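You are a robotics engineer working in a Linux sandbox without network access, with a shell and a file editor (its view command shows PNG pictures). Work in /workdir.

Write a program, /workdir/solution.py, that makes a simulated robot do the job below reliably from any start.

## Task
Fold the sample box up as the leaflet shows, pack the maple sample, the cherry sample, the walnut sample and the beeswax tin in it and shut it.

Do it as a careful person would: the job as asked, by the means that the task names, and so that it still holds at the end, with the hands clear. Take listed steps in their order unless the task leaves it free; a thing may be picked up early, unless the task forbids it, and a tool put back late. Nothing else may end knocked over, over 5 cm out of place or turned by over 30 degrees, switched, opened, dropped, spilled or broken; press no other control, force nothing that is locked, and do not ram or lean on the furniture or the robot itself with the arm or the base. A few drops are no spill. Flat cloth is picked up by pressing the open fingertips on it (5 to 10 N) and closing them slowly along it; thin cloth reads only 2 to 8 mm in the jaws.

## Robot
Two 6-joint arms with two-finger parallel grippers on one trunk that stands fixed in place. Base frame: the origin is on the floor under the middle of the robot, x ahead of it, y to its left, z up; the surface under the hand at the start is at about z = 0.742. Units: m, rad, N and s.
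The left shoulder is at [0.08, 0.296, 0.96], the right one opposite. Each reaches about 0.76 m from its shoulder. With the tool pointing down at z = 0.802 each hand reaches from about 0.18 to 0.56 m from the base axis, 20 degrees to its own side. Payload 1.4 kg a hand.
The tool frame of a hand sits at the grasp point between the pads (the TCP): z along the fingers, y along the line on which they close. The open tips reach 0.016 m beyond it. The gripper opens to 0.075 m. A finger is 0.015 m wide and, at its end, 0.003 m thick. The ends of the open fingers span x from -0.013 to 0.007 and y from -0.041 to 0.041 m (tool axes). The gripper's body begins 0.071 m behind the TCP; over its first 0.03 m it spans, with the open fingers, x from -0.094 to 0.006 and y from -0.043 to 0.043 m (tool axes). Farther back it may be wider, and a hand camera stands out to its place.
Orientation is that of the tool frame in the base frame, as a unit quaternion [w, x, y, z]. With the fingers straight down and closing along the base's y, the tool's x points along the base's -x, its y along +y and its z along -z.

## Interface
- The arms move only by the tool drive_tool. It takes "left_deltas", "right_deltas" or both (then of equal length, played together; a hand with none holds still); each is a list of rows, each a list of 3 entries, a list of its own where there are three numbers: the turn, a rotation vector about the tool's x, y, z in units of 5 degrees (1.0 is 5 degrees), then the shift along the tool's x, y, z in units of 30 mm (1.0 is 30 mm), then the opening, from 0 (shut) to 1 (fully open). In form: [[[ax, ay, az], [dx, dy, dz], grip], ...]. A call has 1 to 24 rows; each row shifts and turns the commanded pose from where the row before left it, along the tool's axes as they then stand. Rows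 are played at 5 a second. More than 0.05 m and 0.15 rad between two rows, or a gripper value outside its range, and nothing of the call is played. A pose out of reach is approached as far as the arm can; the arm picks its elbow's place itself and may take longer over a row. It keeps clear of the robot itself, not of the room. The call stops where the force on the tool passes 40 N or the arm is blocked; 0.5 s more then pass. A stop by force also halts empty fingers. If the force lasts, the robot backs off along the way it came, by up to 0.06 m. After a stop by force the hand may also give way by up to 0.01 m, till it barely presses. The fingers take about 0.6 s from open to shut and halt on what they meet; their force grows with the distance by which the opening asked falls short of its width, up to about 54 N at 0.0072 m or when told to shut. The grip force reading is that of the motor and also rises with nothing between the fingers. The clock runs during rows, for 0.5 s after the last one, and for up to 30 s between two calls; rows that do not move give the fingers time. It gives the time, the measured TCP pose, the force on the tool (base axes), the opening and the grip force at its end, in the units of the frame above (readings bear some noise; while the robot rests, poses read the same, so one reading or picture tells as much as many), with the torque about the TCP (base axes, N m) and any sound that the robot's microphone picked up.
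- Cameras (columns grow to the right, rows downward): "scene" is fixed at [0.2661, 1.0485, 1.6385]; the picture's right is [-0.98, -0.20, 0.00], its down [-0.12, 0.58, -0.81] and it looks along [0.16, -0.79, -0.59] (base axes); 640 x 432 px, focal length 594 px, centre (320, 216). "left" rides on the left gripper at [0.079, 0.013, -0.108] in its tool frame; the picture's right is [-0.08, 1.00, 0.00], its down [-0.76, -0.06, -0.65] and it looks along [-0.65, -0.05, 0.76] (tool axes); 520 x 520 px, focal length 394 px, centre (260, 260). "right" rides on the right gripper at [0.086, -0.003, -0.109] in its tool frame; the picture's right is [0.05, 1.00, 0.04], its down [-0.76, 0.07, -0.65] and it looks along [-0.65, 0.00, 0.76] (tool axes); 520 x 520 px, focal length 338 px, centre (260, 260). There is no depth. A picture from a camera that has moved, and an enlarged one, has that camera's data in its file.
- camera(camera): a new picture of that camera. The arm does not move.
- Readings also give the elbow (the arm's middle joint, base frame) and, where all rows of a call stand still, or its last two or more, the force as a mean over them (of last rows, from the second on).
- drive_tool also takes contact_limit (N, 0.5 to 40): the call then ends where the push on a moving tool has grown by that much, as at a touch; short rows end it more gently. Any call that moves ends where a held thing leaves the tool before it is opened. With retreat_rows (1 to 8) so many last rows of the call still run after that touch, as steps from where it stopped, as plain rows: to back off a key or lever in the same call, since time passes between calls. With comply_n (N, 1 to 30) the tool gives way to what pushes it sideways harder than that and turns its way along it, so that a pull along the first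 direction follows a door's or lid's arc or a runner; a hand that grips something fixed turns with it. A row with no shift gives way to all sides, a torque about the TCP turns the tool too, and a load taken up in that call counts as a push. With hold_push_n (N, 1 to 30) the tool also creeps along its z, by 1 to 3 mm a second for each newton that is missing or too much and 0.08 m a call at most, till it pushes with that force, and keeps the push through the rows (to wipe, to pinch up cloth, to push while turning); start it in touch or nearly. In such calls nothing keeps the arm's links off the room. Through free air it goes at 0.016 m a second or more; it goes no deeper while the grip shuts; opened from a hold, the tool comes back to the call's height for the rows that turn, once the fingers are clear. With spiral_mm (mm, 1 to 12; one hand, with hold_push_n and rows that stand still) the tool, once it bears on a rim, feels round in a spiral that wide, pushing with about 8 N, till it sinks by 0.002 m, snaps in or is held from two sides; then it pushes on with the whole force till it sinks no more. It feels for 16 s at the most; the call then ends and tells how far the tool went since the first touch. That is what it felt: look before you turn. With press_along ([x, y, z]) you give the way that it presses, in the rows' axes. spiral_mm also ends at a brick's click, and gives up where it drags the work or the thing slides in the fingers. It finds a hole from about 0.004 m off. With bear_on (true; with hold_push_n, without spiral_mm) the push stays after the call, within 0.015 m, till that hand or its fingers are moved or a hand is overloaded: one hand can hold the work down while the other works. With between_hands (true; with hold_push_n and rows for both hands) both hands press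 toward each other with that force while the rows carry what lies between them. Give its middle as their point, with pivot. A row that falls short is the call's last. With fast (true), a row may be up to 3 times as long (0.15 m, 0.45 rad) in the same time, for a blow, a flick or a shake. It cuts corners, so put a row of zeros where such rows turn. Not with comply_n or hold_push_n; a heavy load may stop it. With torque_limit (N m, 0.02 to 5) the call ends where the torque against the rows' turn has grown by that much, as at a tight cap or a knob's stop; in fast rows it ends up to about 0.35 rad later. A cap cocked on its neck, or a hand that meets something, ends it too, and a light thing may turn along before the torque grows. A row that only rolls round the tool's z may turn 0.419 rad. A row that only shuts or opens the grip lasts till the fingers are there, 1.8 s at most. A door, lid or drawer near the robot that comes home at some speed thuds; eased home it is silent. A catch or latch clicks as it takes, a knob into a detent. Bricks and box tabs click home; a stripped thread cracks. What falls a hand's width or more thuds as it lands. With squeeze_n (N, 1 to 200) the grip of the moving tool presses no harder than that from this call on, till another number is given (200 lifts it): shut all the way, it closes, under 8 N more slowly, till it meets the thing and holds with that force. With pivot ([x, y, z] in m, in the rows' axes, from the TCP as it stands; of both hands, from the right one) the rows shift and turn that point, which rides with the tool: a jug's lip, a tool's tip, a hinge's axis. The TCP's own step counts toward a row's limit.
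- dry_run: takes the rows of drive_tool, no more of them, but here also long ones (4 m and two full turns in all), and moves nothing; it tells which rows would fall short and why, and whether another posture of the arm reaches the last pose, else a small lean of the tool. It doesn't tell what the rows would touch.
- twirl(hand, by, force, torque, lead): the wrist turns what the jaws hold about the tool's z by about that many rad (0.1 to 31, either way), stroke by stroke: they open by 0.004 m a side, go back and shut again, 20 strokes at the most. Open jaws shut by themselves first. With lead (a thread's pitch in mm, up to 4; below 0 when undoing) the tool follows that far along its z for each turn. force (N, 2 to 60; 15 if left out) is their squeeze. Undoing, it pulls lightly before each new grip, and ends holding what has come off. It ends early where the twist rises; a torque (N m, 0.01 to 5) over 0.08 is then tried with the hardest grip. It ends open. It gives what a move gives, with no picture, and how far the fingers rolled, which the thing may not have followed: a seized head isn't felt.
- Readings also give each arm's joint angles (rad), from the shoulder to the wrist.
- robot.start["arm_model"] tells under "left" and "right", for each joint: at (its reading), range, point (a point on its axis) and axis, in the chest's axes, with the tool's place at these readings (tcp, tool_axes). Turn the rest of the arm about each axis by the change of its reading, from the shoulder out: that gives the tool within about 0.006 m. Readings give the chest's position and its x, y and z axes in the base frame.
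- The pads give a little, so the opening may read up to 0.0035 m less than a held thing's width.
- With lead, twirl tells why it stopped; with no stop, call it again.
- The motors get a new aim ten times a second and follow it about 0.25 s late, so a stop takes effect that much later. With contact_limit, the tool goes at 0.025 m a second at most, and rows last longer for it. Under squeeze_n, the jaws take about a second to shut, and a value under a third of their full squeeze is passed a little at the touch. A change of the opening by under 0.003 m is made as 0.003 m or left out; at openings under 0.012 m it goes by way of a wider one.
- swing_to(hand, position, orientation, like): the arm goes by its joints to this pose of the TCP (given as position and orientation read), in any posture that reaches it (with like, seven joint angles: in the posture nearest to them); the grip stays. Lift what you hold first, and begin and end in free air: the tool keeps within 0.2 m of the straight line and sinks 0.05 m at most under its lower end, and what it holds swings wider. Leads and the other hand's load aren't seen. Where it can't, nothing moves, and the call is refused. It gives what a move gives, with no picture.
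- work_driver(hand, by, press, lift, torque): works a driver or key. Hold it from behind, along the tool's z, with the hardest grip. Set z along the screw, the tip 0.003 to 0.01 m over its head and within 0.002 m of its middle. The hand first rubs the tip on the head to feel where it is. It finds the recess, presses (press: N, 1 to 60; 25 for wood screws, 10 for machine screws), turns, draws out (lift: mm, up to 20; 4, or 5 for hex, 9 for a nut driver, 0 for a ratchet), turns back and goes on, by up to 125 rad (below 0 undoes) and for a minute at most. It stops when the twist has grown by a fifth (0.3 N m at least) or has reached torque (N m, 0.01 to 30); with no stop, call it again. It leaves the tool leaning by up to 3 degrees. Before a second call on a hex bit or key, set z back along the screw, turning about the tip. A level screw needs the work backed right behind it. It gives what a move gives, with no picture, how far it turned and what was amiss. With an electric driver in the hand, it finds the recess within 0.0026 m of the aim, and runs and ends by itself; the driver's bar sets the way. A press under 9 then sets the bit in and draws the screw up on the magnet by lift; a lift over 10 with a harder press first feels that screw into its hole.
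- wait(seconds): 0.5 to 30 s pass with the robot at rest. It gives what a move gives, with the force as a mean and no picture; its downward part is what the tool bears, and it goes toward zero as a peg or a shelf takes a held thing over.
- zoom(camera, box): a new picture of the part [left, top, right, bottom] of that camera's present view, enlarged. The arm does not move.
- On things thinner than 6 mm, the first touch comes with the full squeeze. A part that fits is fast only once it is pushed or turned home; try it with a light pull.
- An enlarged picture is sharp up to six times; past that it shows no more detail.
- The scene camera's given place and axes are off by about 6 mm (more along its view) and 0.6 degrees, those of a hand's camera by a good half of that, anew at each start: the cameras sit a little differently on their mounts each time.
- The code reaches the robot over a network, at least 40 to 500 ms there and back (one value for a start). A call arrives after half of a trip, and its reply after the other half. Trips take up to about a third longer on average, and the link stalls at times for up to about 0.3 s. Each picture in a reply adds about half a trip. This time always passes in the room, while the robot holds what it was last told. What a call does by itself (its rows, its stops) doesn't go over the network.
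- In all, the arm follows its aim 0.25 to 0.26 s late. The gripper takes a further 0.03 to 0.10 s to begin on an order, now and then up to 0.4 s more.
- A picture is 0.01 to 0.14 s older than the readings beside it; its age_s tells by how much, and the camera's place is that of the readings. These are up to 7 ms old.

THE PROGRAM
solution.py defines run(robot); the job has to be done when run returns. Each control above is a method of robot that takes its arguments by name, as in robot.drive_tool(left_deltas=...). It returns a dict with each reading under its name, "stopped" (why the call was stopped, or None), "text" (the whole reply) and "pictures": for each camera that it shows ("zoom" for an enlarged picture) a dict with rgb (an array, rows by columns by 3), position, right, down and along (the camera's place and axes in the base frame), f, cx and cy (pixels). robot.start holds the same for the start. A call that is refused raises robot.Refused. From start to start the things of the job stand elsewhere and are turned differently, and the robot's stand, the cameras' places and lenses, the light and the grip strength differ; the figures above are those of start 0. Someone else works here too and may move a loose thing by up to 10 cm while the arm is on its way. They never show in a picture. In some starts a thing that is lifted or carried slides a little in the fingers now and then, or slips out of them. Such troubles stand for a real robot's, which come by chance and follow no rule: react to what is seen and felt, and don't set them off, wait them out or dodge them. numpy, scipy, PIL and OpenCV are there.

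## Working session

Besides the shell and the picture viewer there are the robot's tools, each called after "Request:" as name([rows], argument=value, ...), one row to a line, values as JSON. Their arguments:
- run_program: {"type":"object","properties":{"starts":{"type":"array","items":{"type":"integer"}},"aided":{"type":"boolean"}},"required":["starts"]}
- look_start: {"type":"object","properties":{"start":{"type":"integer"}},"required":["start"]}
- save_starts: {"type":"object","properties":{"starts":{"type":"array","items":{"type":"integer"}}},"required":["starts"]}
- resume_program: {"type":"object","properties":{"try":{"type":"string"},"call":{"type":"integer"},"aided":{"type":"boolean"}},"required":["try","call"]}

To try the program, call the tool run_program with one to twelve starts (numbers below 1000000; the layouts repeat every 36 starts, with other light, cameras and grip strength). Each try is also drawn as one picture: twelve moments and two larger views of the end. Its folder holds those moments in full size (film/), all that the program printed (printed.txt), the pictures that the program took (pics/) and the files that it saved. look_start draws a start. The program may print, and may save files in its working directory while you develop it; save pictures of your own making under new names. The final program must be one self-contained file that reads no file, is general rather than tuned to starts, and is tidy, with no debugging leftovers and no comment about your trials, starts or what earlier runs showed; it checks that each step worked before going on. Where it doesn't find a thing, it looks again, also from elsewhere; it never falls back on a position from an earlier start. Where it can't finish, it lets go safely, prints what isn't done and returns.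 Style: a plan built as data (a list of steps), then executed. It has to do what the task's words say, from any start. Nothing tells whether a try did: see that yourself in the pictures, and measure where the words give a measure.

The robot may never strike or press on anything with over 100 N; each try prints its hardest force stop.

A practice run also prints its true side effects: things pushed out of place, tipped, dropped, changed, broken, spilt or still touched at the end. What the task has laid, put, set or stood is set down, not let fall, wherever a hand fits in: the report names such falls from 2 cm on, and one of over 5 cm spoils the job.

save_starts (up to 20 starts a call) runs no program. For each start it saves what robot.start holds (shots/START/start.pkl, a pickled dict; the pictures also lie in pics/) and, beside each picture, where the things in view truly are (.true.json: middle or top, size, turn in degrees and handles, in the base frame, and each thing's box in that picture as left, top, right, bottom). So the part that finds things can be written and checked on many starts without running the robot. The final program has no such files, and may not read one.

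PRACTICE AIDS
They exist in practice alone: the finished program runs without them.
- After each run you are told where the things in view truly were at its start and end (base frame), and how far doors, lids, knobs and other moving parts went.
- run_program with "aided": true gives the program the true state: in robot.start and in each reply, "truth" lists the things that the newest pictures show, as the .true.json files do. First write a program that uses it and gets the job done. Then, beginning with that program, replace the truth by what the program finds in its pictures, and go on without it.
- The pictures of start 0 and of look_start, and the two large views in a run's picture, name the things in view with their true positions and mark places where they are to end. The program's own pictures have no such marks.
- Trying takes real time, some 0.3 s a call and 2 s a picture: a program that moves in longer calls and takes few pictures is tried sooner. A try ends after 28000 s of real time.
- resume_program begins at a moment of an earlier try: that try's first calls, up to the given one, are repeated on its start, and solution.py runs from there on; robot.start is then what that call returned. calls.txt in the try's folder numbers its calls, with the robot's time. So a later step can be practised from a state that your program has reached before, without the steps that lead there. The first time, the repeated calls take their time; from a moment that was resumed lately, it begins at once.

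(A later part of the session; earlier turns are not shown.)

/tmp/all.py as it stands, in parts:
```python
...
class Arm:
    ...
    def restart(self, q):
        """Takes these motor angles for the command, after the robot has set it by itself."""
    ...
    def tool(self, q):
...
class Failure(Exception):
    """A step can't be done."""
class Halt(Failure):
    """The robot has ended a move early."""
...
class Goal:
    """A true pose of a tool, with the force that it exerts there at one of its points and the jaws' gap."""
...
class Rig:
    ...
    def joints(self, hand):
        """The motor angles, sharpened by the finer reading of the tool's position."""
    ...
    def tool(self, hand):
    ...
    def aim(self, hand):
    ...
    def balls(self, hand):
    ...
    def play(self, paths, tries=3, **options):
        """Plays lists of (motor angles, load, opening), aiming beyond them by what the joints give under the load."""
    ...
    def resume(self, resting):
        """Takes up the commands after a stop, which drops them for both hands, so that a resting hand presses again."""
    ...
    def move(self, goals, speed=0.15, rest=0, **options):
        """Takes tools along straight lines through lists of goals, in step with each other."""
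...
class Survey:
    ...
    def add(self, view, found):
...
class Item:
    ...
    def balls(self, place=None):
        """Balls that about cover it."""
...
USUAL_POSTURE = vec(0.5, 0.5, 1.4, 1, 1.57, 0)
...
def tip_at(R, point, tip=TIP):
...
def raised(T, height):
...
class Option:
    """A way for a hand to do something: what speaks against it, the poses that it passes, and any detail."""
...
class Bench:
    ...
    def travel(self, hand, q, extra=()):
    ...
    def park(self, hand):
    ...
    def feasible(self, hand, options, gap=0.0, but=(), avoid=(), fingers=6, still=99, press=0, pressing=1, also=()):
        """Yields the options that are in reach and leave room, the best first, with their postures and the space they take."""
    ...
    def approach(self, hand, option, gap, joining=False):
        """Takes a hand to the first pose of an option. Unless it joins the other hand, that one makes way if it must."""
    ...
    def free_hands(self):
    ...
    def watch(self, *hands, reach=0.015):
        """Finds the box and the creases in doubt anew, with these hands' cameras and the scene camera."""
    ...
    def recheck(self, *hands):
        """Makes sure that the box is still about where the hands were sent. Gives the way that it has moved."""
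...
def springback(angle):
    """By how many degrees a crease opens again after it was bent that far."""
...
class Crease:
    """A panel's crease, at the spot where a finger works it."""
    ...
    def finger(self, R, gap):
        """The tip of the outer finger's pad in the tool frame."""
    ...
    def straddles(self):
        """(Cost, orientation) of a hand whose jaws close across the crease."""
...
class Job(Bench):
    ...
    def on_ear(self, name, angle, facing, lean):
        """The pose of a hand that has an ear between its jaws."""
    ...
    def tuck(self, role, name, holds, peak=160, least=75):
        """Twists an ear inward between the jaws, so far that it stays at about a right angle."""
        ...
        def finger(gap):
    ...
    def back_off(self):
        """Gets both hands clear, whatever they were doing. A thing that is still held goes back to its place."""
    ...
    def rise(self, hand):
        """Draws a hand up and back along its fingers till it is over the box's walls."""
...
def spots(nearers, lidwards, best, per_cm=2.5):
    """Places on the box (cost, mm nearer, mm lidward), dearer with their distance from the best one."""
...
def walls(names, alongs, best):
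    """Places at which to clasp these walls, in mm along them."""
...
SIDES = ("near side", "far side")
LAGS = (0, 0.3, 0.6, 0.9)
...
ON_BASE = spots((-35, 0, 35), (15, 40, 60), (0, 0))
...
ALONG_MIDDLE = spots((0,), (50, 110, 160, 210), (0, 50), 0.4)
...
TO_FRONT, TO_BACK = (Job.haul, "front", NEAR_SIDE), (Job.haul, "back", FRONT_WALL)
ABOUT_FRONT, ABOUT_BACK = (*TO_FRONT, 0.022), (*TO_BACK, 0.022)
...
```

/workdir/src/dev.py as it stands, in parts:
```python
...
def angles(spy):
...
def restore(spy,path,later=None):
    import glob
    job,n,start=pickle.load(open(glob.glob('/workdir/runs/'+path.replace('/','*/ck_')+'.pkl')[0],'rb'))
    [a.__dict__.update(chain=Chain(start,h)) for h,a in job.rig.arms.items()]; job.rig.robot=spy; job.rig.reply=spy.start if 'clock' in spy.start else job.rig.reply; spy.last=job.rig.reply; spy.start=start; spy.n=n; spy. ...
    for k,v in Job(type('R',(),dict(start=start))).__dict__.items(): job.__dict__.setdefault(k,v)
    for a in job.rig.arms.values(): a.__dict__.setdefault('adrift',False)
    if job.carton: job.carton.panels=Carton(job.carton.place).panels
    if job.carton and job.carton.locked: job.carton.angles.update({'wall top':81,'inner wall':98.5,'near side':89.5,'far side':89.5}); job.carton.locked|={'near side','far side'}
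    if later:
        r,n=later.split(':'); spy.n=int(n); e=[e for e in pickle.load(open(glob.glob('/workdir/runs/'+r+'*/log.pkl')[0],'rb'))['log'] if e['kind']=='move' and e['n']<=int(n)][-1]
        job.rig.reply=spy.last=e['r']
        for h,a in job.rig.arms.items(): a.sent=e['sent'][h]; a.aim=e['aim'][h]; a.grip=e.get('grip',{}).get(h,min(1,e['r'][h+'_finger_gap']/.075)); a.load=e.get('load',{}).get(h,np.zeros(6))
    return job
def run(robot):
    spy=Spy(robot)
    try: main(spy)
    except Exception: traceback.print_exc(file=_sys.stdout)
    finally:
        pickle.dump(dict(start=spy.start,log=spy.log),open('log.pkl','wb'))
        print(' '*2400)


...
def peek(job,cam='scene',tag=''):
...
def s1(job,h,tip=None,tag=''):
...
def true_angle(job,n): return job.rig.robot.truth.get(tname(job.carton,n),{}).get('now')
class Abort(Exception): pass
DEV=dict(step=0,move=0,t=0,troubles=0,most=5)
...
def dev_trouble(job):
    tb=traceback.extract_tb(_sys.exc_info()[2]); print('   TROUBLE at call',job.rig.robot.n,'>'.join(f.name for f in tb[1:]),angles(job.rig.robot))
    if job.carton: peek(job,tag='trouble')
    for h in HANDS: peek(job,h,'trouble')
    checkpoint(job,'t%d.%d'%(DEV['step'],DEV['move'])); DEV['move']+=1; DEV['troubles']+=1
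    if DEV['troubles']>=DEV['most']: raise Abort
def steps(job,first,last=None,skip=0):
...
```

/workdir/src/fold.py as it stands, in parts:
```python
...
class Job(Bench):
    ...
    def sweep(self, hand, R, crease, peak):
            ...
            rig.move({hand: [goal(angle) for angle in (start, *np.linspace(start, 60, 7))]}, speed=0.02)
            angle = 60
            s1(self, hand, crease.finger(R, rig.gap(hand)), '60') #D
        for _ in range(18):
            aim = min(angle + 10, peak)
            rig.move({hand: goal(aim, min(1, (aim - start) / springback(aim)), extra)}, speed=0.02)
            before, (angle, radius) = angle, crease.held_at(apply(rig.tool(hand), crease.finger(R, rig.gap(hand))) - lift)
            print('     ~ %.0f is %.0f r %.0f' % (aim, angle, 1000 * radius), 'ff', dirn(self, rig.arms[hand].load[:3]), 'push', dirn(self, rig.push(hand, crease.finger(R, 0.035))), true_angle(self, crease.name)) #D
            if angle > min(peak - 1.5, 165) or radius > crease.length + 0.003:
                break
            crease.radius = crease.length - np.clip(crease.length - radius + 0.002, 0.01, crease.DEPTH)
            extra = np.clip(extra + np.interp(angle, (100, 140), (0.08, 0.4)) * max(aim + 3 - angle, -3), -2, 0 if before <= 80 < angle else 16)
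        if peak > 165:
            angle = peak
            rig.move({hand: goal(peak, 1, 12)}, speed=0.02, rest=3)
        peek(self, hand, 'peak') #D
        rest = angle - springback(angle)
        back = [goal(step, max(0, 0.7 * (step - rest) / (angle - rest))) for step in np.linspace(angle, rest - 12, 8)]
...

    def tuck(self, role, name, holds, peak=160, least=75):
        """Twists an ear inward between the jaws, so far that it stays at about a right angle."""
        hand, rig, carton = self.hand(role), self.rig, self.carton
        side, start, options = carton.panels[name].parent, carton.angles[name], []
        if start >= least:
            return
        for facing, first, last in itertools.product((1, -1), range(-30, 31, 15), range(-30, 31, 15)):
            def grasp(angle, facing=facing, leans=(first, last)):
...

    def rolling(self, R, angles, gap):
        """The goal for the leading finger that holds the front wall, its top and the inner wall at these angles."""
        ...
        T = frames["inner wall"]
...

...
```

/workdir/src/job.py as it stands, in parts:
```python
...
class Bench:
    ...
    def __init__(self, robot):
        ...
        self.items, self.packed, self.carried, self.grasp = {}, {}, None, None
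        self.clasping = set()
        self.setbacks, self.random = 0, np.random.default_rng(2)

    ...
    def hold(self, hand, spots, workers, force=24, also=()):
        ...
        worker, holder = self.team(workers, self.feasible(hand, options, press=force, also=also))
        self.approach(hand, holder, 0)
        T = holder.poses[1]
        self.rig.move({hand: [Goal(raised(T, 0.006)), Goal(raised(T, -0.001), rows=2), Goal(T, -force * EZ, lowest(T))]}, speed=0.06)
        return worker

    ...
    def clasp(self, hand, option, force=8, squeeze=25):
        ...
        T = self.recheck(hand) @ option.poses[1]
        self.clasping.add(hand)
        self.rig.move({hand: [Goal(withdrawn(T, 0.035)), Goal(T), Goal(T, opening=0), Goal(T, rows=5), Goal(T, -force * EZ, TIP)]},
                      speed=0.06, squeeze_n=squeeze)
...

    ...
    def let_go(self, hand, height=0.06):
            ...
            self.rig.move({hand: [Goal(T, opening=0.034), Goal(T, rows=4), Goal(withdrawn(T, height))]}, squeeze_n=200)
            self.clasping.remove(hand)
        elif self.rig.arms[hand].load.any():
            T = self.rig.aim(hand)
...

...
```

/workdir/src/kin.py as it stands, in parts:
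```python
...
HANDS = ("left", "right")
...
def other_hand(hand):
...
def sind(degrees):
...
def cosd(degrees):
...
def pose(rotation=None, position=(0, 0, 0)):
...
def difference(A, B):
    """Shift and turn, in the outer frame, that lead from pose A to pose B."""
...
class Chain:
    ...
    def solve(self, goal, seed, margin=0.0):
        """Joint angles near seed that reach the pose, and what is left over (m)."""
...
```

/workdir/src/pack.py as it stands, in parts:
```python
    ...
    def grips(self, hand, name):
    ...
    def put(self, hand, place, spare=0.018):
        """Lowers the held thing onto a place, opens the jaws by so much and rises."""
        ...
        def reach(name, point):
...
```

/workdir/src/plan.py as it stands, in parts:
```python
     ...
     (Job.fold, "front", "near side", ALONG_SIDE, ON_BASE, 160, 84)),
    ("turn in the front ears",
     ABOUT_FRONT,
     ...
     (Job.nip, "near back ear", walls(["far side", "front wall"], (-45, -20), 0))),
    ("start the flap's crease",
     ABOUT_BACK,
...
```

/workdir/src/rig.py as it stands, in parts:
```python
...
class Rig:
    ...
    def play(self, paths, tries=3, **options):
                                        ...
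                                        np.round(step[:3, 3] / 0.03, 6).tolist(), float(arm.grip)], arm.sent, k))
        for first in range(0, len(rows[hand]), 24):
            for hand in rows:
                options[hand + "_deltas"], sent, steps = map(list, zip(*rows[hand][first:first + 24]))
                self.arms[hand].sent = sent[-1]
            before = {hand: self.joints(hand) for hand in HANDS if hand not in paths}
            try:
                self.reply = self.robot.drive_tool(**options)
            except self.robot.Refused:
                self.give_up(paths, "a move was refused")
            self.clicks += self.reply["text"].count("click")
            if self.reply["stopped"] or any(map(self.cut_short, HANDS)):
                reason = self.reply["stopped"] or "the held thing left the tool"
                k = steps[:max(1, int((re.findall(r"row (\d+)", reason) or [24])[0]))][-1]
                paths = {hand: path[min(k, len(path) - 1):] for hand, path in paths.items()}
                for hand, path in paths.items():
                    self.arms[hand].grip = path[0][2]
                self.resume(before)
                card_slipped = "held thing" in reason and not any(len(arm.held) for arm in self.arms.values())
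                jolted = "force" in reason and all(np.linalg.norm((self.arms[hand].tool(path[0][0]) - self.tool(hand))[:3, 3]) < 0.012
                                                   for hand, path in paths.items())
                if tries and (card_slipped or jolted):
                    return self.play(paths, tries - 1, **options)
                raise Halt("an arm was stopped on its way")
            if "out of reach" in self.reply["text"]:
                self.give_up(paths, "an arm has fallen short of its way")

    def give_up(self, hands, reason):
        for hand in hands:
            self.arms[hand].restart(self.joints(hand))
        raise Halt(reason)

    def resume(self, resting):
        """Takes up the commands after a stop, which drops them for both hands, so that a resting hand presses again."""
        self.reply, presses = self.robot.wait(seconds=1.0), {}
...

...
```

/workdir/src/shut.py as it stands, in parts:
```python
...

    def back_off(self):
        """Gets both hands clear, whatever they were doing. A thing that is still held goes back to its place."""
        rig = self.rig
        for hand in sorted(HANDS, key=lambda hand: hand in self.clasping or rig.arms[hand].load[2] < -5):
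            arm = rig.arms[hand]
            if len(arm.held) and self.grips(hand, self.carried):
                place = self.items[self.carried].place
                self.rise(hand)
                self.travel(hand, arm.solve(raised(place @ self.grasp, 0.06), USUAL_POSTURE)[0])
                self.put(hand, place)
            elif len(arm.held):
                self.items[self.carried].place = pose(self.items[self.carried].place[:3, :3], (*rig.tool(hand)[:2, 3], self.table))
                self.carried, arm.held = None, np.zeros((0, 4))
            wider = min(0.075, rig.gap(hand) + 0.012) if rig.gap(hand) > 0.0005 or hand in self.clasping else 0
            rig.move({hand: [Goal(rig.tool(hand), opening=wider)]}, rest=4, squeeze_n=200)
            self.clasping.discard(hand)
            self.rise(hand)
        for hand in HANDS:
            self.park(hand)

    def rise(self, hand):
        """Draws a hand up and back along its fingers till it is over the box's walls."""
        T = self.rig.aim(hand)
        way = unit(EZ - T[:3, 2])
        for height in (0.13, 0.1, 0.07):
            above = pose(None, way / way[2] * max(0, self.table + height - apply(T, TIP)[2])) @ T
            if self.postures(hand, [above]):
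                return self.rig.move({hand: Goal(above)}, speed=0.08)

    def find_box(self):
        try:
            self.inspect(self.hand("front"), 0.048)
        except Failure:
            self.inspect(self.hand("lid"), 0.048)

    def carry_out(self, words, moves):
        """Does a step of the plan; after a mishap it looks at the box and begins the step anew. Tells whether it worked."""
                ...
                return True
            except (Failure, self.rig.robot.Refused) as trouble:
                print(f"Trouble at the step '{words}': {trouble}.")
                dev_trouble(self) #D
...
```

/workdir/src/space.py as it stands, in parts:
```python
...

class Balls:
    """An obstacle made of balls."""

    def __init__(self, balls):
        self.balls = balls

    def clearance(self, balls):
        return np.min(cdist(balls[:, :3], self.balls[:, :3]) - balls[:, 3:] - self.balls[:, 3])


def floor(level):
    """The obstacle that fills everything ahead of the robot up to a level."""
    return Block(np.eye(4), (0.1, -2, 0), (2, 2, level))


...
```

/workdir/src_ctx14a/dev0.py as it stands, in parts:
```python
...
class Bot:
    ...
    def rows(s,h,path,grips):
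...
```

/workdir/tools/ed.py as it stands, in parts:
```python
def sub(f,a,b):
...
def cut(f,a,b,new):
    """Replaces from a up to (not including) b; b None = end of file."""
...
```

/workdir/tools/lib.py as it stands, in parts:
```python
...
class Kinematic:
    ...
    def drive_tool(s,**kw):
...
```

```bash
cd /workdir && cp -r src src_ctx15a && cat > /tmp/e.py <<'E'
exec(open('/workdir/tools/ed.py').read())
cut('space','class Balls:','def floor','''class Balls:
    """An arm as an obstacle for the other one. The robot wants more room round the links, the thickest balls, than round the hands."""

    def __init__(self, balls):
        self.balls = balls

    def clearance(self, balls):
        radii, own = (some[:, 3] + 0.017 * (some[:, 3] > 0.04) for some in (balls, self.balls))
        return np.min(cdist(balls[:, :3], self.balls[:, :3]) - radii[:, None] - own)


''')
# rig: out of reach keeps the command where it fell short
cut('rig','        for first in range(0, len(rows[hand]), 24):','    def resume','''        for first in range(0, len(rows[hand]), 24):
            for hand in rows:
                options[hand + "_deltas"], sent, steps = map(list, zip(*rows[hand][first:first + 24]))
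                self.arms[hand].sent = sent[-1]
            before = {hand: self.joints(hand) for hand in HANDS if hand not in paths}
            try:
                self.reply = self.robot.drive_tool(**options)
            except self.robot.Refused:
                for hand in paths:
                    self.arms[hand].restart(self.joints(hand))
                raise Halt("a move was refused")
            self.clicks += self.reply["text"].count("click")
            if self.reply["stopped"] or "out of reach" in self.reply["text"] or any(map(self.cut_short, HANDS)):
                break
        else:
            return
        reason = self.reply["stopped"] or "".join(re.findall("out of reach.*", self.reply["text"])) or "the held thing left the tool"
        row = np.clip(int((re.findall(r"row (\\d+)", reason) or [24])[0]), 1, len(steps)) - 1
        paths = {hand: path[min(steps[row], len(path) - 1):] for hand, path in paths.items()}
        for hand, path in paths.items():
            arm = self.arms[hand]
            (arm.aim, arm.load, arm.grip), arm.sent, arm.adrift = path[0], rows[hand][first + row][1], True
        if "out of reach" in reason:
            raise Halt("an arm has fallen short of its way")
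        self.resume(before)
        card_slipped = "held thing" in reason and not any(len(arm.held) for arm in self.arms.values())
        jolted = "force" in reason and all(np.linalg.norm((self.arms[hand].tool(path[0][0]) - self.tool(hand))[:3, 3]) < 0.012
                                           for hand, path in paths.items())
        if not (tries and (card_slipped or jolted)):
            raise Halt("an arm was stopped on its way")
        self.play(paths, tries - 1, **options)

''')
sub('job','''        self.approach(hand, holder, 0)
        T = holder.poses[1]
''','''        self.approach(hand, holder, 0)
        T = self.recheck(hand) @ holder.poses[1]
''')
sub('job','self.clasping = set()','self.clasping = {}')
sub('job','        self.clasping.add(hand)\n','        self.clasping[hand] = T\n')
sub('job','            self.clasping.remove(hand)\n','            del self.clasping[hand]\n')
cut('fold','    def tuck(self','    def rolling','''    def twist(self, name, holds, peak=72, least=22):
        """Starts an ear's crease by twisting it inward between the jaws."""
        hand, rig, carton = self.hand("front"), self.rig, self.carton
        side, start, options = carton.panels[name].parent, carton.angles[name], []
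        if start >= least:
            return
        for facing, lean in itertools.product((1, -1), range(-30, 31, 15)):
            poses = [self.on_ear(name, angle, facing, lean) for angle in (start, 40, peak + 15)]
            options.append(Option(abs(lean) / 2, [raised(poses[0], 0.05), *poses, raised(poses[1], 0.05)], (facing, lean)))
        self.free_hands()
        option = self.hold(other_hand(hand), holds, self.feasible(hand, options, 0.026, but=[name, side]))
        self.approach(hand, option, 0.04, joining=True)
        self.recheck(hand)

        def grasp(angle):
            return self.on_ear(name, angle, *option.detail)

        for _ in range(3):
            self.unsure = {side: (55, 100), name: (-45, 90)}
            first, start, rest = grasp(carton.angles[name]), max(carton.angles[name], 0), peak - 4 - springback(peak)
            rig.move({hand: [Goal(raised(first, 0.04)), Goal(first), Goal(grasp(start), opening=0.02), Goal(grasp(start), opening=0.005, rows=3)]}, speed=0.06)
            rig.move({hand: [Goal(grasp(angle)) for angle in np.linspace(start, peak, 7)]}, speed=0.04, rest=1)
            s1(self, hand); print('      ', np.degrees(difference(rig.aim(hand), rig.tool(hand))[3:]), angles(rig.robot)) #D
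            rig.move({hand: [Goal(grasp(angle), opening=gap) for angle, gap in np.linspace((peak - 5, 0.013), (rest, 0.03), 4)]
                      + [Goal(raised(grasp(rest), 0.05))]}, speed=0.06, rest=1)
            carton.angles[name] = rest
            self.watch(hand)
            if carton.angles[name] >= least:
                return
            peak += 12
        raise Failure(f"the {name} doesn't stay in")

    def nip(self, role, name, holds, peak=165, least=86):
        """Pushes an ear round with one finger, and nips it against its side so that both stay square."""
        hand, rig, carton = self.hand(role), self.rig, self.carton
        lidward = carton.panels[name].out[1]
        side = Crease(carton, carton.panels[name].parent, (0, 78 * lidward))
        if carton.angles[name] >= least:
            return

        def goal(R, angle, nipped=None):
            inward = nipped + 0.004 if nipped else 0.038 * sind(angle)
            gap = nipped + 0.003 if nipped else max(0, inward + 0.014)
            point = side.origin - inward * side.out + carton.way(0, 0.038 * cosd(angle) * lidward, 0.047)
            return Goal(tip_at(R, point, side.finger(R, -gap) - (0.005, 0, 0.015)), opening=gap)

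        def first(R):
            return goal(R, carton.angles[name] - 35).pose

        options = [Option(cost, [raised(first(R), 0.04), first(R), goal(R, 90).pose, goal(R, 165).pose, raised(goal(R, 60).pose, 0.05)], R)
                   for cost, R in side.straddles() if abs(R[2, 0]) < 0.4]
        self.free_hands()
        hold = self.hold_by if carton.locked else self.hold
        option = hold(other_hand(hand), holds, self.feasible(hand, options, 0.052, but=[name, side.name]))
        R = option.detail
        self.approach(hand, option, goal(R, carton.angles[name] - 35).opening, joining=True)
        self.recheck(hand)
        for _ in range(3):
            self.unsure, side = {name: (-45, 130)}, Crease(carton, side.name, (0, 78 * lidward))
            way = [goal(R, angle) for angle in np.linspace(carton.angles[name] - 35, 100, 7)]
            closing = [goal(R, *stage) for stage in ((115, 0.034), (135, 0.026), (165, 0.05 * sind(peak)))]
            rig.move({hand: [Goal(raised(first(R), 0.04)), *way, *closing]}, speed=0.05, rest=3)
            s1(self, hand); print('      ', angles(rig.robot)); peek(self, hand, 'nip') #D
            rig.move({hand: [*closing[1::-1], goal(R, 90), goal(R, 60), Goal(raised(goal(R, 60).pose, 0.05))]}, speed=0.05, rest=1)
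            carton.angles.update({name: peak - springback(peak), side.name: 89.5})
            self.watch(hand)
            if carton.angles[name] >= least:
                return
            peak = min(peak + 4, 173)
        raise Failure(f"the {name} doesn't stay in")

''')
cut('plan','    ("turn in the front ears",','    ("start the flap','''    ("start the front ears' creases",
     ABOUT_FRONT,
     (Job.twist, "far front ear", ALONG_MIDDLE),
     (Job.twist, "near front ear", ALONG_MIDDLE)),
    ("roll the front wall over the ears and lock it",
     ABOUT_FRONT,
     (Job.lever, "lid", "wall top", spots((-30, 0, 30), (-129,), (0, -129), 1), walls(SIDES, (0, 20, 40, 62), 20), 45, LAGS),
     (Job.nip, "front", "far front ear", ALONG_MIDDLE),
     (Job.nip, "front", "near front ear", ALONG_MIDDLE),
     (Job.roll_front, ON_BASE)),
    ("turn in the back ears",
     TO_BACK,
     (Job.nip, "lid", "far back ear", walls(["near side", "front wall"], (-45, -20), 0)),
     (Job.nip, "lid", "near back ear", walls(["far side", "front wall"], (-45, -20), 0))),
''')
cut('shut','    def back_off','    def rise','''    def back_off(self):
        """Gets both hands clear, whatever they were doing: a lifted box is set down, then the worker leaves, then the holder."""
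        rig = self.rig
        for hand, T in self.clasping.items():
            if rig.tool(hand)[2, 3] > T[2, 3] + 0.01:
                with contextlib.suppress(Failure):
                    rig.move({hand: Goal(T)}, speed=0.08, rest=1)
        for hand in sorted(HANDS, key=lambda hand: hand in self.clasping or rig.arms[hand].load[2] < -5):
            try:
                self.leave(hand)
            except Failure:
                self.leave(other_hand(hand))
                self.leave(hand)
        for hand in HANDS:
            with contextlib.suppress(Failure):
                self.park(hand)
        for hand in HANDS:
            self.park(hand)

    def leave(self, hand):
        """Lets go of what a hand touches. A thing that is still held goes back to its place."""
        rig, arm = self.rig, self.rig.arms[hand]
        if len(arm.held) and self.grips(hand, self.carried):
            place = self.items[self.carried].place
            self.rise(hand)
            self.travel(hand, arm.solve(raised(place @ self.grasp, 0.06), USUAL_POSTURE)[0])
            self.put(hand, place)
        elif len(arm.held):
            self.items[self.carried].place = pose(self.items[self.carried].place[:3, :3], (*rig.tool(hand)[:2, 3], self.table))
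            self.carried, arm.held = None, np.zeros((0, 4))
        wider = min(0.075, rig.gap(hand) + 0.012) if rig.gap(hand) > 0.0005 or hand in self.clasping else 0
        rig.move({hand: [Goal(rig.tool(hand), opening=wider)]}, rest=4, squeeze_n=200)
        self.clasping.pop(hand, None)
        self.rise(hand)

''')
sub('shut','''            except (Failure, self.rig.robot.Refused) as trouble:
''','''            except Exception as trouble:
''')
sub('dev','class Abort(Exception): pass','class Abort(BaseException): pass')
sub('dev','    except Exception: traceback.print_exc(file=_sys.stdout)','    except (Exception,Abort): traceback.print_exc(file=_sys.stdout)')
sub('dev',"    tb=traceback.extract_tb(_sys.exc_info()[2]);","    if not isinstance(_sys.exc_info()[1],Failure): traceback.print_exc(file=_sys.stdout); DEV['troubles']+=2\n    tb=traceback.extract_tb(_sys.exc_info()[2]);")
sub('dev',"    for a in job.rig.arms.values(): a.__dict__.setdefault('adrift',False)","    for a in job.rig.arms.values(): a.__dict__.setdefault('adrift',False)\n    if isinstance(job.clasping,set): job.clasping={h:job.rig.aim(h) for h in job.clasping}")
sub('fold','''            if angle > min(peak - 1.5, 165) or radius > crease.length + 0.003:
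''','''            if angle > min(peak - 1.5, 165) or radius > crease.length + 0.003 or (extra == 16 and angle < before + 0.3):
''')
E
python3 /tmp/e.py; head -30 src/kin.py; grep -n "clasping" src/pack.py src/survey.py; sed -n '1,75p' src/carton.py
```

```text
import copy
import heapq
import itertools
import math
import re

import numpy as np
import cv2
from scipy.optimize import least_squares
from scipy.spatial.distance import cdist
from scipy.spatial.transform import Rotation

# ---------------------------------------------------------------- geometry

HANDS = ("left", "right")
JOINTS = [0, 1, 3, 4, 5, 6]
EX, EY, EZ = np.eye(3)
IDENTITY = np.eye(4)


def other_hand(hand):
    return HANDS[hand == "left"]


def vec(*values):
    return np.array(values, float)


def unit(v):
    v = np.asarray(v, float)


# ---------------------------------------------------------------- the box

def both_halves(*corners):
    return [(-u, v) for u, v in corners[::-1]] + list(corners)


# The blank in mm; u across, v toward the lid. Name: (parent, point on the crease, way out from it, outline).
MIDDLE_PANELS = {
    "base": (None, (0, 0), (0, 1), both_halves((96.5, -81.5), (96.5, 81.5))),
    "front wall": ("base", (0, -81.5), (0, -1), both_halves((98, -132.5), (98, -81.5))),
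    "wall top": ("front wall", (0, -132.5), (0, -1), both_halves((93.5, -139.5), (93.5, -132.5))),
    "inner wall": ("wall top", (0, -139.5), (0, -1), both_halves((91, -187.3), (93.5, -139.5))),
    "back wall": ("base", (0, 81.5), (0, 1), both_halves((96.7, 81.5), (96.7, 132.5))),
    "lid": ("back wall", (0, 132.5), (0, 1), both_halves((92, 132.5), (92, 285.5))),
    "flap": ("lid", (0, 285.5), (0, 1), both_halves((87.5, 285.5), (76, 328)))}
PAIRED_PANELS = {
    "side": ("base", (96.5, 0), (1, 0), [(96.5, -78), (147.5, -78), (147.5, 78), (96.5, 78)]),
    "front ear": ("side", (96.5, -78), (0, -1), [(99.5, -78), (99.5, -137), (135.5, -137), (145.5, -117), (145.5, -78)]),
    "back ear": ("side", (96.5, 78), (0, 1), [(99.5, 78), (99.5, 137), (135.5, 137), (145.5, 117), (145.5, 78)]),
    "wing": ("lid", (92, 209), (1, 0),
             [(92, 138.5), (103, 142), (115, 151.5), (126, 167), (135, 186), (135, 262), (92, 278.7)])}


class Panel:
    """A stiff piece of the blank, in the flat blank's frame."""

    def __init__(self, parent, crease, out, outline, mirror=1):
        self.parent = parent
        self.crease, self.out = vec(mirror * crease[0], crease[1], 0) / 1000, vec(mirror * out[0], out[1], 0)
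        self.axis = np.cross(self.out, EZ)
        self.corners = np.array([(mirror * u, v, 0) for u, v in outline]) / 1000
        self.length = np.max((self.corners - self.crease) @ self.out)
        normals, levels, marks, ways, self.beside = [EZ, -EZ], [CARD / 2] * 2, [], [], []
        for a, b in zip(self.corners, np.roll(self.corners, -1, axis=0)):
            normal = unit(np.cross(b - a, EZ))
            normals.append(normal * np.sign(normal @ (a - self.corners.mean(axis=0))))
            levels.append(normals[-1] @ a)
            self.beside.append((a + b) / 2 + 0.0003 * normals[-1])
            count = int(np.linalg.norm(b - a) / 0.0065)
            for share in (np.arange(count) + 0.5) / count:
                marks += [a + (b - a) * share + face * CARD / 2 * EZ for face in (1, -1)]
                ways += [unit(b - a)] * 2
        self.normals, self.levels, self.marks, self.ways = map(np.array, (normals, levels, marks, ways))


class Carton:
    """The box: where its base lies and how far each crease is bent, in degrees."""

    def __init__(self, place):
        self.place = place
        self.near = 1 if place[0, 0] < 0 else -1
        self.panels = {name: Panel(*shape) for name, shape in MIDDLE_PANELS.items()}
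        for word, mirror in (("near", self.near), ("far", -self.near)):
            for name, (parent, *shape) in PAIRED_PANELS.items():
                self.panels[f"{word} {name}"] = Panel(f"{word} side" if parent == "side" else parent, *shape, mirror)
        for panel in self.panels.values():
            joined = [any(np.all(other.normals @ point < other.levels) for other in self.panels.values()) for point in panel.beside]
            panel.kinds = 1 + np.array([True, True, *joined])
        self.angles = dict.fromkeys(self.panels, 0.0)
        self.locked = set()

    def way(self, nearer, lidward, up):
        return self.place[:3, :3] @ vec(self.near * nearer, lidward, up)

    def at(self, nearer, lidward, up):
        """A point given in mm from the middle of the base."""
        return self.place[:3, 3] + self.way(nearer, lidward, up) / 1000

    def measure(self, point):
        """The reverse of at."""
        return apply(inverse(self.place), point) * (1000 * self.near, 1000, 1000)

    def frames(self, changes=None):
```

```bash
cd /workdir && sed -i 's/^import copy$/import contextlib\nimport copy/' src/kin.py && cat exp/full.py && cat > exp/to8.py <<'E'
def main(spy):
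    job=spy.job=Job(spy); DEV['most']=2; steps(job,0,8)
E
./mk to8; cat tools/allplans.py; timeout 200 python3 tools/allplans.py "['118_start43/m3.0']" "[0,.344]" 8 'ear|top|roll'
```

```text
def main(spy):
    job=spy.job=Job(spy); steps(job,0)
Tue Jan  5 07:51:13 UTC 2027
# allplans.py "checkpoints" "edges" N [regex]: plans each move offline at its station with random offsets
exec(open('/workdir/tools/plans.py').read().replace("if _name=='__main__'","if 0"))
import io,contextlib
AFTER={'prise near side':{'near side':22},'fold near side':{'near side':84,'near front ear':-25,'near back ear':-25},'lever far side':{'far side':17},
'fold far side':{'far side':90,'far front ear':-37,'far back ear':-37,'near side':80},'tuck far front ear':{'far front ear':82,'near side':88},'tuck near front ear':{'near front ear':82},'lever wall top':{'wall top':18},
'roll_front':dict(zip((*ROLLED,'far front ear','near front ear','near side','far side'),(89.5,81,98.5,*[89.5]*4))),'nip far back ear':{'far back ear':90},'nip near back ear':{'near back ear':90},
'lever flap':{'flap':17},'lever near wing':{'near wing':17},'lever far wing':{'far wing':17},'raise_back':{'back wall':39,'lid':5},'lay_back':{'back wall':3,'lid':0},'fold near wing':{'near wing':92},'fold far wing':{'far wing':92},'fold flap':{'flap':47},'hoist back wall':{'back wall':18,'lid':3},'tuck_flap':{'back wall':88,'lid':90,'flap':88}}
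def main(cks,edges,N,rx=''):
  R=np.random.default_rng(0); res={}
  for ck in cks:
    for edge in edges:
      j=offline(ck); j.park=j.set_gap=lambda *a:None; j.lies_at=lambda *a:False; station='first'; c=j.carton
      if edge:
        x=GROUND[...,0]; j.tabletop.from_rim=np.maximum(x-edge,0); j.tabletop.from_leaflet=np.maximum(edge+.42-x,0)
      else: edge=round(.4-j.tabletop.from_rim[tuple(cells(np.array([[.4,0]])).T)][0],2)
      for words,*moves in PLAN[4:]:
        for a,*args in moves:
          key=' '.join([a.__name__]+[x for x in args if isinstance(x,str) and x not in('front','lid') or a==Job.haul and isinstance(x,str)])
          if a==Job.slide: continue
          if re.search(rx,key) and not (a==Job.haul and args[0]==station):
            for k in range(N):
              w=.015 if station=='first' else .02; d=R.uniform(-1,1,3)*(w*.7,w*.7,4*w*.8)*(k>0); c.place=j.workplace(station)@pose(None,(0,.07,0))@pose(rot(EZ*d[2]),(d[0],d[1],0))@pose(None,(0,-.07,0))
              o=io.StringIO()
              with contextlib.redirect_stdout(o): t=attempt(j,a,*args)
              o=o.getvalue(); cost=re.findall(r'total (\d+)',o) or re.findall(r'cost (\d+)',o)
              res.setdefault(key,[]).append((ck[9:11],edge,None if 'FAIL' in o else int(cost[-1]) if cost else -1,t))
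          if key in res and re.search(rx,key): print(key,res[key][-N:],file=open('/tmp/progress','a'))
          if a==Job.haul: station=args[0]
          c.angles.update(AFTER.get(key,{}))
          if key=='roll_front': c.locked={*ROLLED}
  for key,v in res.items():
    g={}
    for s,e,cst,t in v: g.setdefault((s,e),[]).append(cst)
    print('%-22s'%key,' | '.join('%s'%('X'*x.count(None)+str(max([y for y in x if y is not None],default=''))) for x in g.values()),' tmax %.0f'%max(x[3] for x in v))
  print(list(g))
main(*[eval(a) for a in sys.argv[1:]])Traceback (most recent call last):
  File "/workdir/tools/allplans.py", line 36, in <module>
    main(*[eval(a) for a in sys.argv[1:]])
           ~~~~^^^
  File "<string>", line 1, in <module>
NameError: name 'ear' is not defined
```

```bash
cd /workdir && sed -i "s/'tuck far front ear':{'far front ear':82,'near side':88},'tuck near front ear':{'near front ear':82}/'twist far front ear':{'far front ear':32,'near side':88},'twist near front ear':{'near front ear':32},'nip far front ear':{'far front ear':90},'nip near front ear':{'near front ear':90}/" tools/allplans.py && timeout 250 python3 tools/allplans.py "['118_start43/m3.0']" "[0,.344]" 4 "'front ear|top|roll'"
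```

```text
twist far front ear    9 | 30  tmax 0
twist near front ear   4 | 11  tmax 0
lever wall top         67 | 71  tmax 3
nip far front ear      6 | 40  tmax 0
nip near front ear     4 | 4  tmax 0
roll_front             21 | 21  tmax 1
[('43', np.float32(0.28)), ('43', 0.344)]
```

Request:
run_program(starts=[40,41,45,46], aided=true)

```text
start 40: the program ran to its end; ended at 835 s after 431 calls; force stops 0; side effects: sample box is still touched; picture: runs/120_start40/film.png
truly, at the start (base frame, m): sample box middle [0.48, -0.012, 0.737], turned -163.0 degrees; maple sample middle [0.266, 0.165, 0.745], turned -84.0 degrees; sample box inside top [0.481, -0.014, 0.738], turned -163.0 degrees; cherry sample middle [0.3, 0.355, 0.745], turned -38.0 degrees; walnut sample middle [0.53, 0.218, 0.745], turned 156.0 degrees; beeswax tin middle [0.499, -0.493, 0.746], turned -29.0 degrees; sample box right side middle [0.364, -0.048, 0.737], turned to 0.0 degrees (shut 90.0, open 0.0); sample box inner wall middle [0.432, 0.145, 0.737], turned to -0.0 degrees (shut 90.0, open 0.0); sample box right back ear middle [0.395, -0.15, 0.737], turned to 0.0 degrees (shut 90.0, open 0.0); sample box wall top middle [0.44, 0.118, 0.737], turned to -0.0 degrees (shut 90.0, open 0.0); sample box right front ear middle [0.332, 0.055, 0.737], turned to -0.0 degrees (shut 90.0, open 0.0); sample box front wall middle [0.449, 0.09, 0.737], turned to -0.0 degrees (shut 90.0, open 0.0); sample box back wall middle [0.512, -0.115, 0.737], turned to -0.0 degrees (shut 90.0, open 0.0); sample box right lid wing middle [0.436, -0.248, 0.737], turned to 0.0 degrees (shut 90.0, open 0.0); sample box left front ear middle [0.565, 0.127, 0.737], turned to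 -0.0 degrees (shut 90.0, open 0.0); sample box lid middle [0.542, -0.212, 0.737], turned to 0.0 degrees (shut 90.0, open 0.0)
truly, at the end (base frame, m): sample box middle [0.404, 0.072, 0.737], turned 180.0 degrees; maple sample middle [0.334, 0.449, 0.745], turned 0.0 degrees; sample box inside top [0.404, 0.07, 0.738], turned 180.0 degrees; cherry sample middle [0.3, 0.355, 0.745], turned -38.0 degrees; walnut sample middle [0.427, 0.359, 0.745], turned -180.0 degrees; beeswax tin middle [0.499, -0.493, 0.746], turned -29.0 degrees; sample box back wall middle [0.403, -0.036, 0.737], turned to 0.0 degrees (shut 90.0, open 0.0); sample box inner wall middle [0.404, 0.16, 0.79], turned to 58.2 degrees (shut 90.0, open 0.0); sample box right side middle [0.307, 0.072, 0.763], turned to 90.2 degrees (shut 90.0, open 0.0); sample box right back ear middle [0.297, -0.033, 0.762], turned to -19.0 degrees (shut 90.0, open 0.0); sample box wall top middle [0.405, 0.185, 0.779], turned to 54.0 degrees (shut 90.0, open 0.0); sample box front wall middle [0.405, 0.17, 0.757], turned to 50.0 degrees (shut 90.0, open 0.0); sample box right front ear middle [0.337, 0.152, 0.762], turned to 87.4 degrees (shut 90.0, open 0.0); sample box left front ear middle [0.473, 0.15, 0.764], turned to 89.6 degrees (shut 90.0, open 0.0); sample box left side middle [0.501, 0.071, 0.763], turned to 87.4 degrees (shut 90.0, open 0.0); sample box left back ear middle [0.508, -0.035, 0.762], turned to -15.5 degrees (shut 90.0, open 0.0)
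truly, parts that move: sample box right side turns from 90 (shut) to 0 (open) degrees: 0 at the start, -0.1 to 151.6 on the way, 90.2 at the end; sample box inner wall turns from 90 (shut) to 0 (open) degrees: -0 at the start, -0 to 94 on the way, 58.2 at the end; sample box right back ear turns from 90 (shut) to 0 (open) degrees: 0 at the start, -47.6 to 0.9 on the way, -19 at the end; sample box wall top turns from 90 (shut) to 0 (open) degrees: -0 at the start, -0 to 97.9 on the way, 54 at the end; sample box right front ear turns from 90 (shut) to 0 (open) degrees: -0 at the start, -40.1 to 159.3 on the way, 87.4 at the end; sample box front wall turns from 90 (shut) to 0 (open) degrees: -0 at the start, -3.5 to 90.5 on the way, 50 at the end; sample box back wall turns from 90 (shut) to 0 (open) degrees: -0 at the start, -1.5 to 14.2 on the way, 0 at the end; sample box right lid wing turns from 90 (shut) to 0 (open) degrees: 0 at the start, 0 to 0.1 on the way, 0.1 at the end
V['troubles']>=DEV['most']: raise Abort
                                     ^^^^^^^^^^^
sol.Abort

start 41: the program ran to its end; ended at 384 s after 212 calls; force stops 1, the hardest at 40 N; side effects: none; picture: runs/120_start41/film.png
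truly, at the start (base frame, m): sample box middle [0.446, -0.059, 0.743], turned -162.0 degrees; maple sample middle [0.537, 0.29, 0.751], turned 162.0 degrees; sample box inside top [0.446, -0.06, 0.745], turned -162.0 degrees; cherry sample middle [0.323, 0.176, 0.751], turned 9.0 degrees; walnut sample middle [0.424, 0.234, 0.751], turned 70.0 degrees; beeswax tin middle [0.262, -0.392, 0.751], turned 32.0 degrees; sample box right side middle [0.33, -0.097, 0.743], turned to 0.0 degrees (shut 90.0, open 0.0); sample box inner wall middle [0.394, 0.097, 0.743], turned to -0.0 degrees (shut 90.0, open 0.0); sample box right back ear middle [0.364, -0.199, 0.743], turned to 0.0 degrees (shut 90.0, open 0.0); sample box wall top middle [0.403, 0.07, 0.743], turned to -0.0 degrees (shut 90.0, open 0.0); sample box right front ear middle [0.296, 0.005, 0.743], turned to -0.0 degrees (shut 90.0, open 0.0); sample box front wall middle [0.412, 0.043, 0.743], turned to -0.0 degrees (shut 90.0, open 0.0); sample box back wall middle [0.48, -0.161, 0.743], turned to -0.0 degrees (shut 90.0, open 0.0); sample box right lid wing middle [0.407, -0.296, 0.743], turned to 0.0 degrees (shut 90.0, open 0.0); sample box left front ear middle [0.528, 0.082, 0.743], turned to -0.0 degrees (shut 90.0, open 0.0); sample box lid middle [0.512, -0.257, 0.743], turned to 0.0 degrees (shut 90.0, open 0.0)
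truly, at the end (base frame, m): sample box middle [0.442, 0.065, 0.743], turned -177.0 degrees; maple sample middle [0.458, 0.347, 0.751], turned -180.0 degrees; sample box inside top [0.443, 0.063, 0.745], turned -177.0 degrees; cherry sample middle [0.323, 0.347, 0.751], turned 0.0 degrees; walnut sample middle [0.324, 0.415, 0.751], turned -180.0 degrees; beeswax tin middle [0.262, -0.392, 0.751], turned 32.0 degrees; sample box right back ear middle [0.327, -0.049, 0.747], turned to 0.0 degrees (shut 90.0, open 0.0); sample box right front ear middle [0.315, 0.165, 0.747], turned to 0.0 degrees (shut 90.0, open 0.0); sample box right side middle [0.321, 0.058, 0.747], turned to 8.0 degrees (shut 90.0, open 0.0); sample box front wall middle [0.437, 0.172, 0.743], turned to -0.0 degrees (shut 90.0, open 0.0); sample box back wall middle [0.448, -0.043, 0.743], turned to 0.0 degrees (shut 90.0, open 0.0); sample box wall top middle [0.435, 0.201, 0.743], turned to 0.1 degrees (shut 90.0, open 0.0); sample box inner wall middle [0.434, 0.229, 0.743], turned to -0.0 degrees (shut 90.0, open 0.0); sample box right lid wing middle [0.342, -0.154, 0.743], turned to 0.1 degrees (shut 90.0, open 0.0); sample box lid middle [0.454, -0.144, 0.743], turned to 0.0 degrees (shut 90.0, open 0.0); sample box left front ear middle [0.559, 0.178, 0.743], turned to 0.0 degrees (shut 90.0, open 0.0)
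truly, parts that move: sample box right side turns from 90 (shut) to 0 (open) degrees: 0 at the start, 0 to 14.4 on the way, 8 at the end; sample box inner wall turns from 90 (shut) to 0 (open) degrees: -0 at the start, -0 to -0 on the way, -0 at the end; sample box right back ear turns from 90 (shut) to 0 (open) degrees: 0 at the start, 0 to 0 on the way, 0 at the end; sample box wall top turns from 90 (shut) to 0 (open) degrees: -0 at the start, -0 to 0.1 on the way, 0.1 at the end; sample box right front ear turns from 90 (shut) to 0 (open) degrees: -0 at the start, -0 to -0 on the way, 0 at the end; sample box front wall turns from 90 (shut) to 0 (open) degrees: -0 at the start, -0 to -0 on the way, -0 at the end; sample box back wall turns from 90 (shut) to 0 (open) degrees: -0 at the start, -0 to -0 on the way, 0 at the end; sample box right lid wing turns from 90 (shut) to 0 (open) degrees: 0 at the start, 0 to 0.1 on the way, 0.1 at the end
V['troubles']>=DEV['most']: raise Abort
                                     ^^^^^^^^^^^
sol.Abort

start 45: the program ran to its end; ended at 825 s after 383 calls; force stops 0; side effects: sample box is still touched; picture: runs/120_start45/film.png
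truly, at the start (base frame, m): sample box middle [0.469, 0.008, 0.748], turned 172.0 degrees; maple sample middle [0.337, 0.336, 0.756], turned -100.0 degrees; sample box inside top [0.469, 0.006, 0.749], turned 172.0 degrees; cherry sample middle [0.575, 0.427, 0.756], turned 56.0 degrees; walnut sample middle [0.643, 0.282, 0.756], turned 99.0 degrees; beeswax tin middle [0.491, -0.358, 0.756], turned -74.0 degrees; sample box right back ear middle [0.333, -0.081, 0.748], turned to 0.0 degrees (shut 90.0, open 0.0); sample box right front ear middle [0.364, 0.131, 0.748], turned to -0.0 degrees (shut 90.0, open 0.0); sample box right lid wing middle [0.329, -0.187, 0.748], turned to 0.0 degrees (shut 90.0, open 0.0); sample box right side middle [0.348, 0.025, 0.748], turned to 0.0 degrees (shut 90.0, open 0.0); sample box back wall middle [0.454, -0.098, 0.748], turned to -0.0 degrees (shut 90.0, open 0.0); sample box lid middle [0.44, -0.199, 0.748], turned to 0.0 degrees (shut 90.0, open 0.0); sample box inner wall middle [0.492, 0.171, 0.748], turned to -0.0 degrees (shut 90.0, open 0.0); sample box wall top middle [0.488, 0.143, 0.748], turned to -0.0 degrees (shut 90.0, open 0.0); sample box front wall middle [0.484, 0.114, 0.748], turned to -0.0 degrees (shut 90.0, open 0.0); sample box lid flap middle [0.426, -0.296, 0.748], turned to 0.0 degrees (shut 90.0, open 0.0)
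truly, at the end (base frame, m): sample box middle [0.394, 0.079, 0.748], turned -178.0 degrees; maple sample middle [0.33, 0.357, 0.756], turned 1.0 degrees; sample box inside top [0.394, 0.077, 0.749], turned -178.0 degrees; cherry sample middle [0.338, 0.469, 0.756], turned 0.0 degrees; walnut sample middle [0.473, 0.36, 0.756], turned -180.0 degrees; beeswax tin middle [0.376, -0.429, 0.756], turned -45.0 degrees; sample box back wall middle [0.396, -0.028, 0.748], turned to 0.0 degrees (shut 90.0, open 0.0); sample box wall top middle [0.391, 0.157, 0.799], turned to 89.9 degrees (shut 90.0, open 0.0); sample box inner wall middle [0.392, 0.153, 0.774], turned to 89.3 degrees (shut 90.0, open 0.0); sample box front wall middle [0.391, 0.161, 0.773], turned to 89.4 degrees (shut 90.0, open 0.0); sample box right side middle [0.297, 0.076, 0.773], turned to 89.3 degrees (shut 90.0, open 0.0); sample box right back ear middle [0.292, -0.03, 0.773], turned to -14.4 degrees (shut 90.0, open 0.0); sample box left side middle [0.49, 0.081, 0.773], turned to 90.1 degrees (shut 90.0, open 0.0); sample box left back ear middle [0.512, -0.018, 0.773], turned to -42.0 degrees (shut 90.0, open 0.0); sample box lid middle [0.399, -0.13, 0.748], turned to -0.0 degrees (shut 90.0, open 0.0); sample box right lid wing middle [0.288, -0.137, 0.748], turned to 0.1 degrees (shut 90.0, open 0.0)
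truly, parts that move: sample box right back ear turns from 90 (shut) to 0 (open) degrees: 0 at the start, -45.4 to 0 on the way, -14.4 at the end; sample box right front ear turns from 90 (shut) to 0 (open) degrees: -0 at the start, -38.1 to 167.8 on the way, 89.6 at the end; sample box right lid wing turns from 90 (shut) to 0 (open) degrees: 0 at the start, 0 to 0.1 on the way, 0.1 at the end; sample box right side turns from 90 (shut) to 0 (open) degrees: 0 at the start, 0 to 151 on the way, 89.3 at the end; sample box back wall turns from 90 (shut) to 0 (open) degrees: -0 at the start, -1.7 to 13.9 on the way, 0 at the end; sample box lid turns from 90 (shut) to 0 (open) degrees: 0 at the start, -0.7 to 0.1 on the way, -0 at the end; sample box inner wall turns from 90 (shut) to 0 (open) degrees: -0 at the start, -0 to 109.3 on the way, 89.3 at the end; sample box wall top turns from 90 (shut) to 0 (open) degrees: -0 at the start, -0 to 97.9 on the way, 89.9 at the end
be=-42 lfe=89.6 ls=90.1 rbe=-14.4 rfe=89.6 rs=89.3 wt=89.9 box [0.394, 0.079, 0.748] -178.0 tilt 0

start 46: the program ran to its end; ended at 854 s after 423 calls; force stops 0; side effects: sample box is still touched; picture: runs/120_start46/film.png
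truly, at the start (base frame, m): sample box middle [0.428, -0.24, 0.737], turned -13.0 degrees; maple sample middle [0.432, 0.352, 0.745], turned 124.0 degrees; sample box inside top [0.429, -0.238, 0.738], turned -13.0 degrees; cherry sample middle [0.62, 0.118, 0.745], turned -46.0 degrees; walnut sample middle [0.314, 0.134, 0.745], turned 146.0 degrees; beeswax tin middle [0.551, -0.453, 0.745], turned -85.0 degrees; sample box left side middle [0.309, -0.213, 0.737], turned to 0.0 degrees (shut 90.0, open 0.0); sample box left front ear middle [0.286, -0.318, 0.737], turned to -0.0 degrees (shut 90.0, open 0.0); sample box left back ear middle [0.333, -0.109, 0.737], turned to 0.0 degrees (shut 90.0, open 0.0); sample box front wall middle [0.405, -0.345, 0.737], turned to -0.0 degrees (shut 90.0, open 0.0); sample box wall top middle [0.398, -0.373, 0.737], turned to -0.0 degrees (shut 90.0, open 0.0); sample box back wall middle [0.452, -0.135, 0.737], turned to -0.0 degrees (shut 90.0, open 0.0); sample box inner wall middle [0.392, -0.4, 0.737], turned to -0.0 degrees (shut 90.0, open 0.0); sample box right side middle [0.548, -0.267, 0.737], turned to 0.0 degrees (shut 90.0, open 0.0); sample box left lid wing middle [0.367, -0.008, 0.737], turned to 0.0 degrees (shut 90.0, open 0.0); sample box right front ear middle [0.523, -0.372, 0.737], turned to -0.0 degrees (shut 90.0, open 0.0)
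truly, at the end (base frame, m): sample box middle [0.393, -0.074, 0.737], turned 0.0 degrees; maple sample middle [0.459, 0.426, 0.745], turned -180.0 degrees; sample box inside top [0.393, -0.072, 0.738], turned 0.0 degrees; cherry sample middle [0.565, 0.331, 0.745], turned 1.0 degrees; walnut sample middle [0.326, 0.426, 0.745], turned -180.0 degrees; beeswax tin middle [0.317, -0.465, 0.745], turned 155.0 degrees; sample box back wall middle [0.394, 0.034, 0.737], turned to 0.0 degrees (shut 90.0, open 0.0); sample box inner wall middle [0.392, -0.199, 0.777], turned to 57.0 degrees (shut 90.0, open 0.0); sample box left side middle [0.296, -0.073, 0.763], turned to 88.5 degrees (shut 90.0, open 0.0); sample box right side middle [0.49, -0.074, 0.763], turned to 90.5 degrees (shut 90.0, open 0.0); sample box left front ear middle [0.325, -0.151, 0.763], turned to 90.8 degrees (shut 90.0, open 0.0); sample box right front ear middle [0.46, -0.154, 0.762], turned to 86.6 degrees (shut 90.0, open 0.0); sample box front wall middle [0.393, -0.18, 0.743], turned to 12.8 degrees (shut 90.0, open 0.0); sample box wall top middle [0.392, -0.207, 0.751], turned to 43.4 degrees (shut 90.0, open 0.0); sample box left back ear middle [0.289, 0.033, 0.762], turned to -16.7 degrees (shut 90.0, open 0.0); sample box right back ear middle [0.51, 0.025, 0.763], turned to -42.0 degrees (shut 90.0, open 0.0)
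truly, parts that move: sample box left side turns from 90 (shut) to 0 (open) degrees: 0 at the start, 0 to 151.5 on the way, 88.5 at the end; sample box left front ear turns from 90 (shut) to 0 (open) degrees: -0 at the start, -39.4 to 165.6 on the way, 90.8 at the end; sample box left back ear turns from 90 (shut) to 0 (open) degrees: 0 at the start, -46.9 to 0 on the way, -16.7 at the end; sample box front wall turns from 90 (shut) to 0 (open) degrees: -0 at the start, -0.1 to 90.5 on the way, 12.8 at the end; sample box wall top turns from 90 (shut) to 0 (open) degrees: -0 at the start, -0 to 98 on the way, 43.4 at the end; sample box back wall turns from 90 (shut) to 0 (open) degrees: -0 at the start, -1.6 to 13.3 on the way, 0 at the end; sample box inner wall turns from 90 (shut) to 0 (open) degrees: -0 at the start, -0 to 80.9 on the way, 57 at the end; sample box right side turns from 90 (shut) to 0 (open) degrees: 0 at the start, -0.1 to 160.7 on the way, 90.5 at the end
V['troubles']>=DEV['most']: raise Abort
                                     ^^^^^^^^^^^
sol.Abort
```

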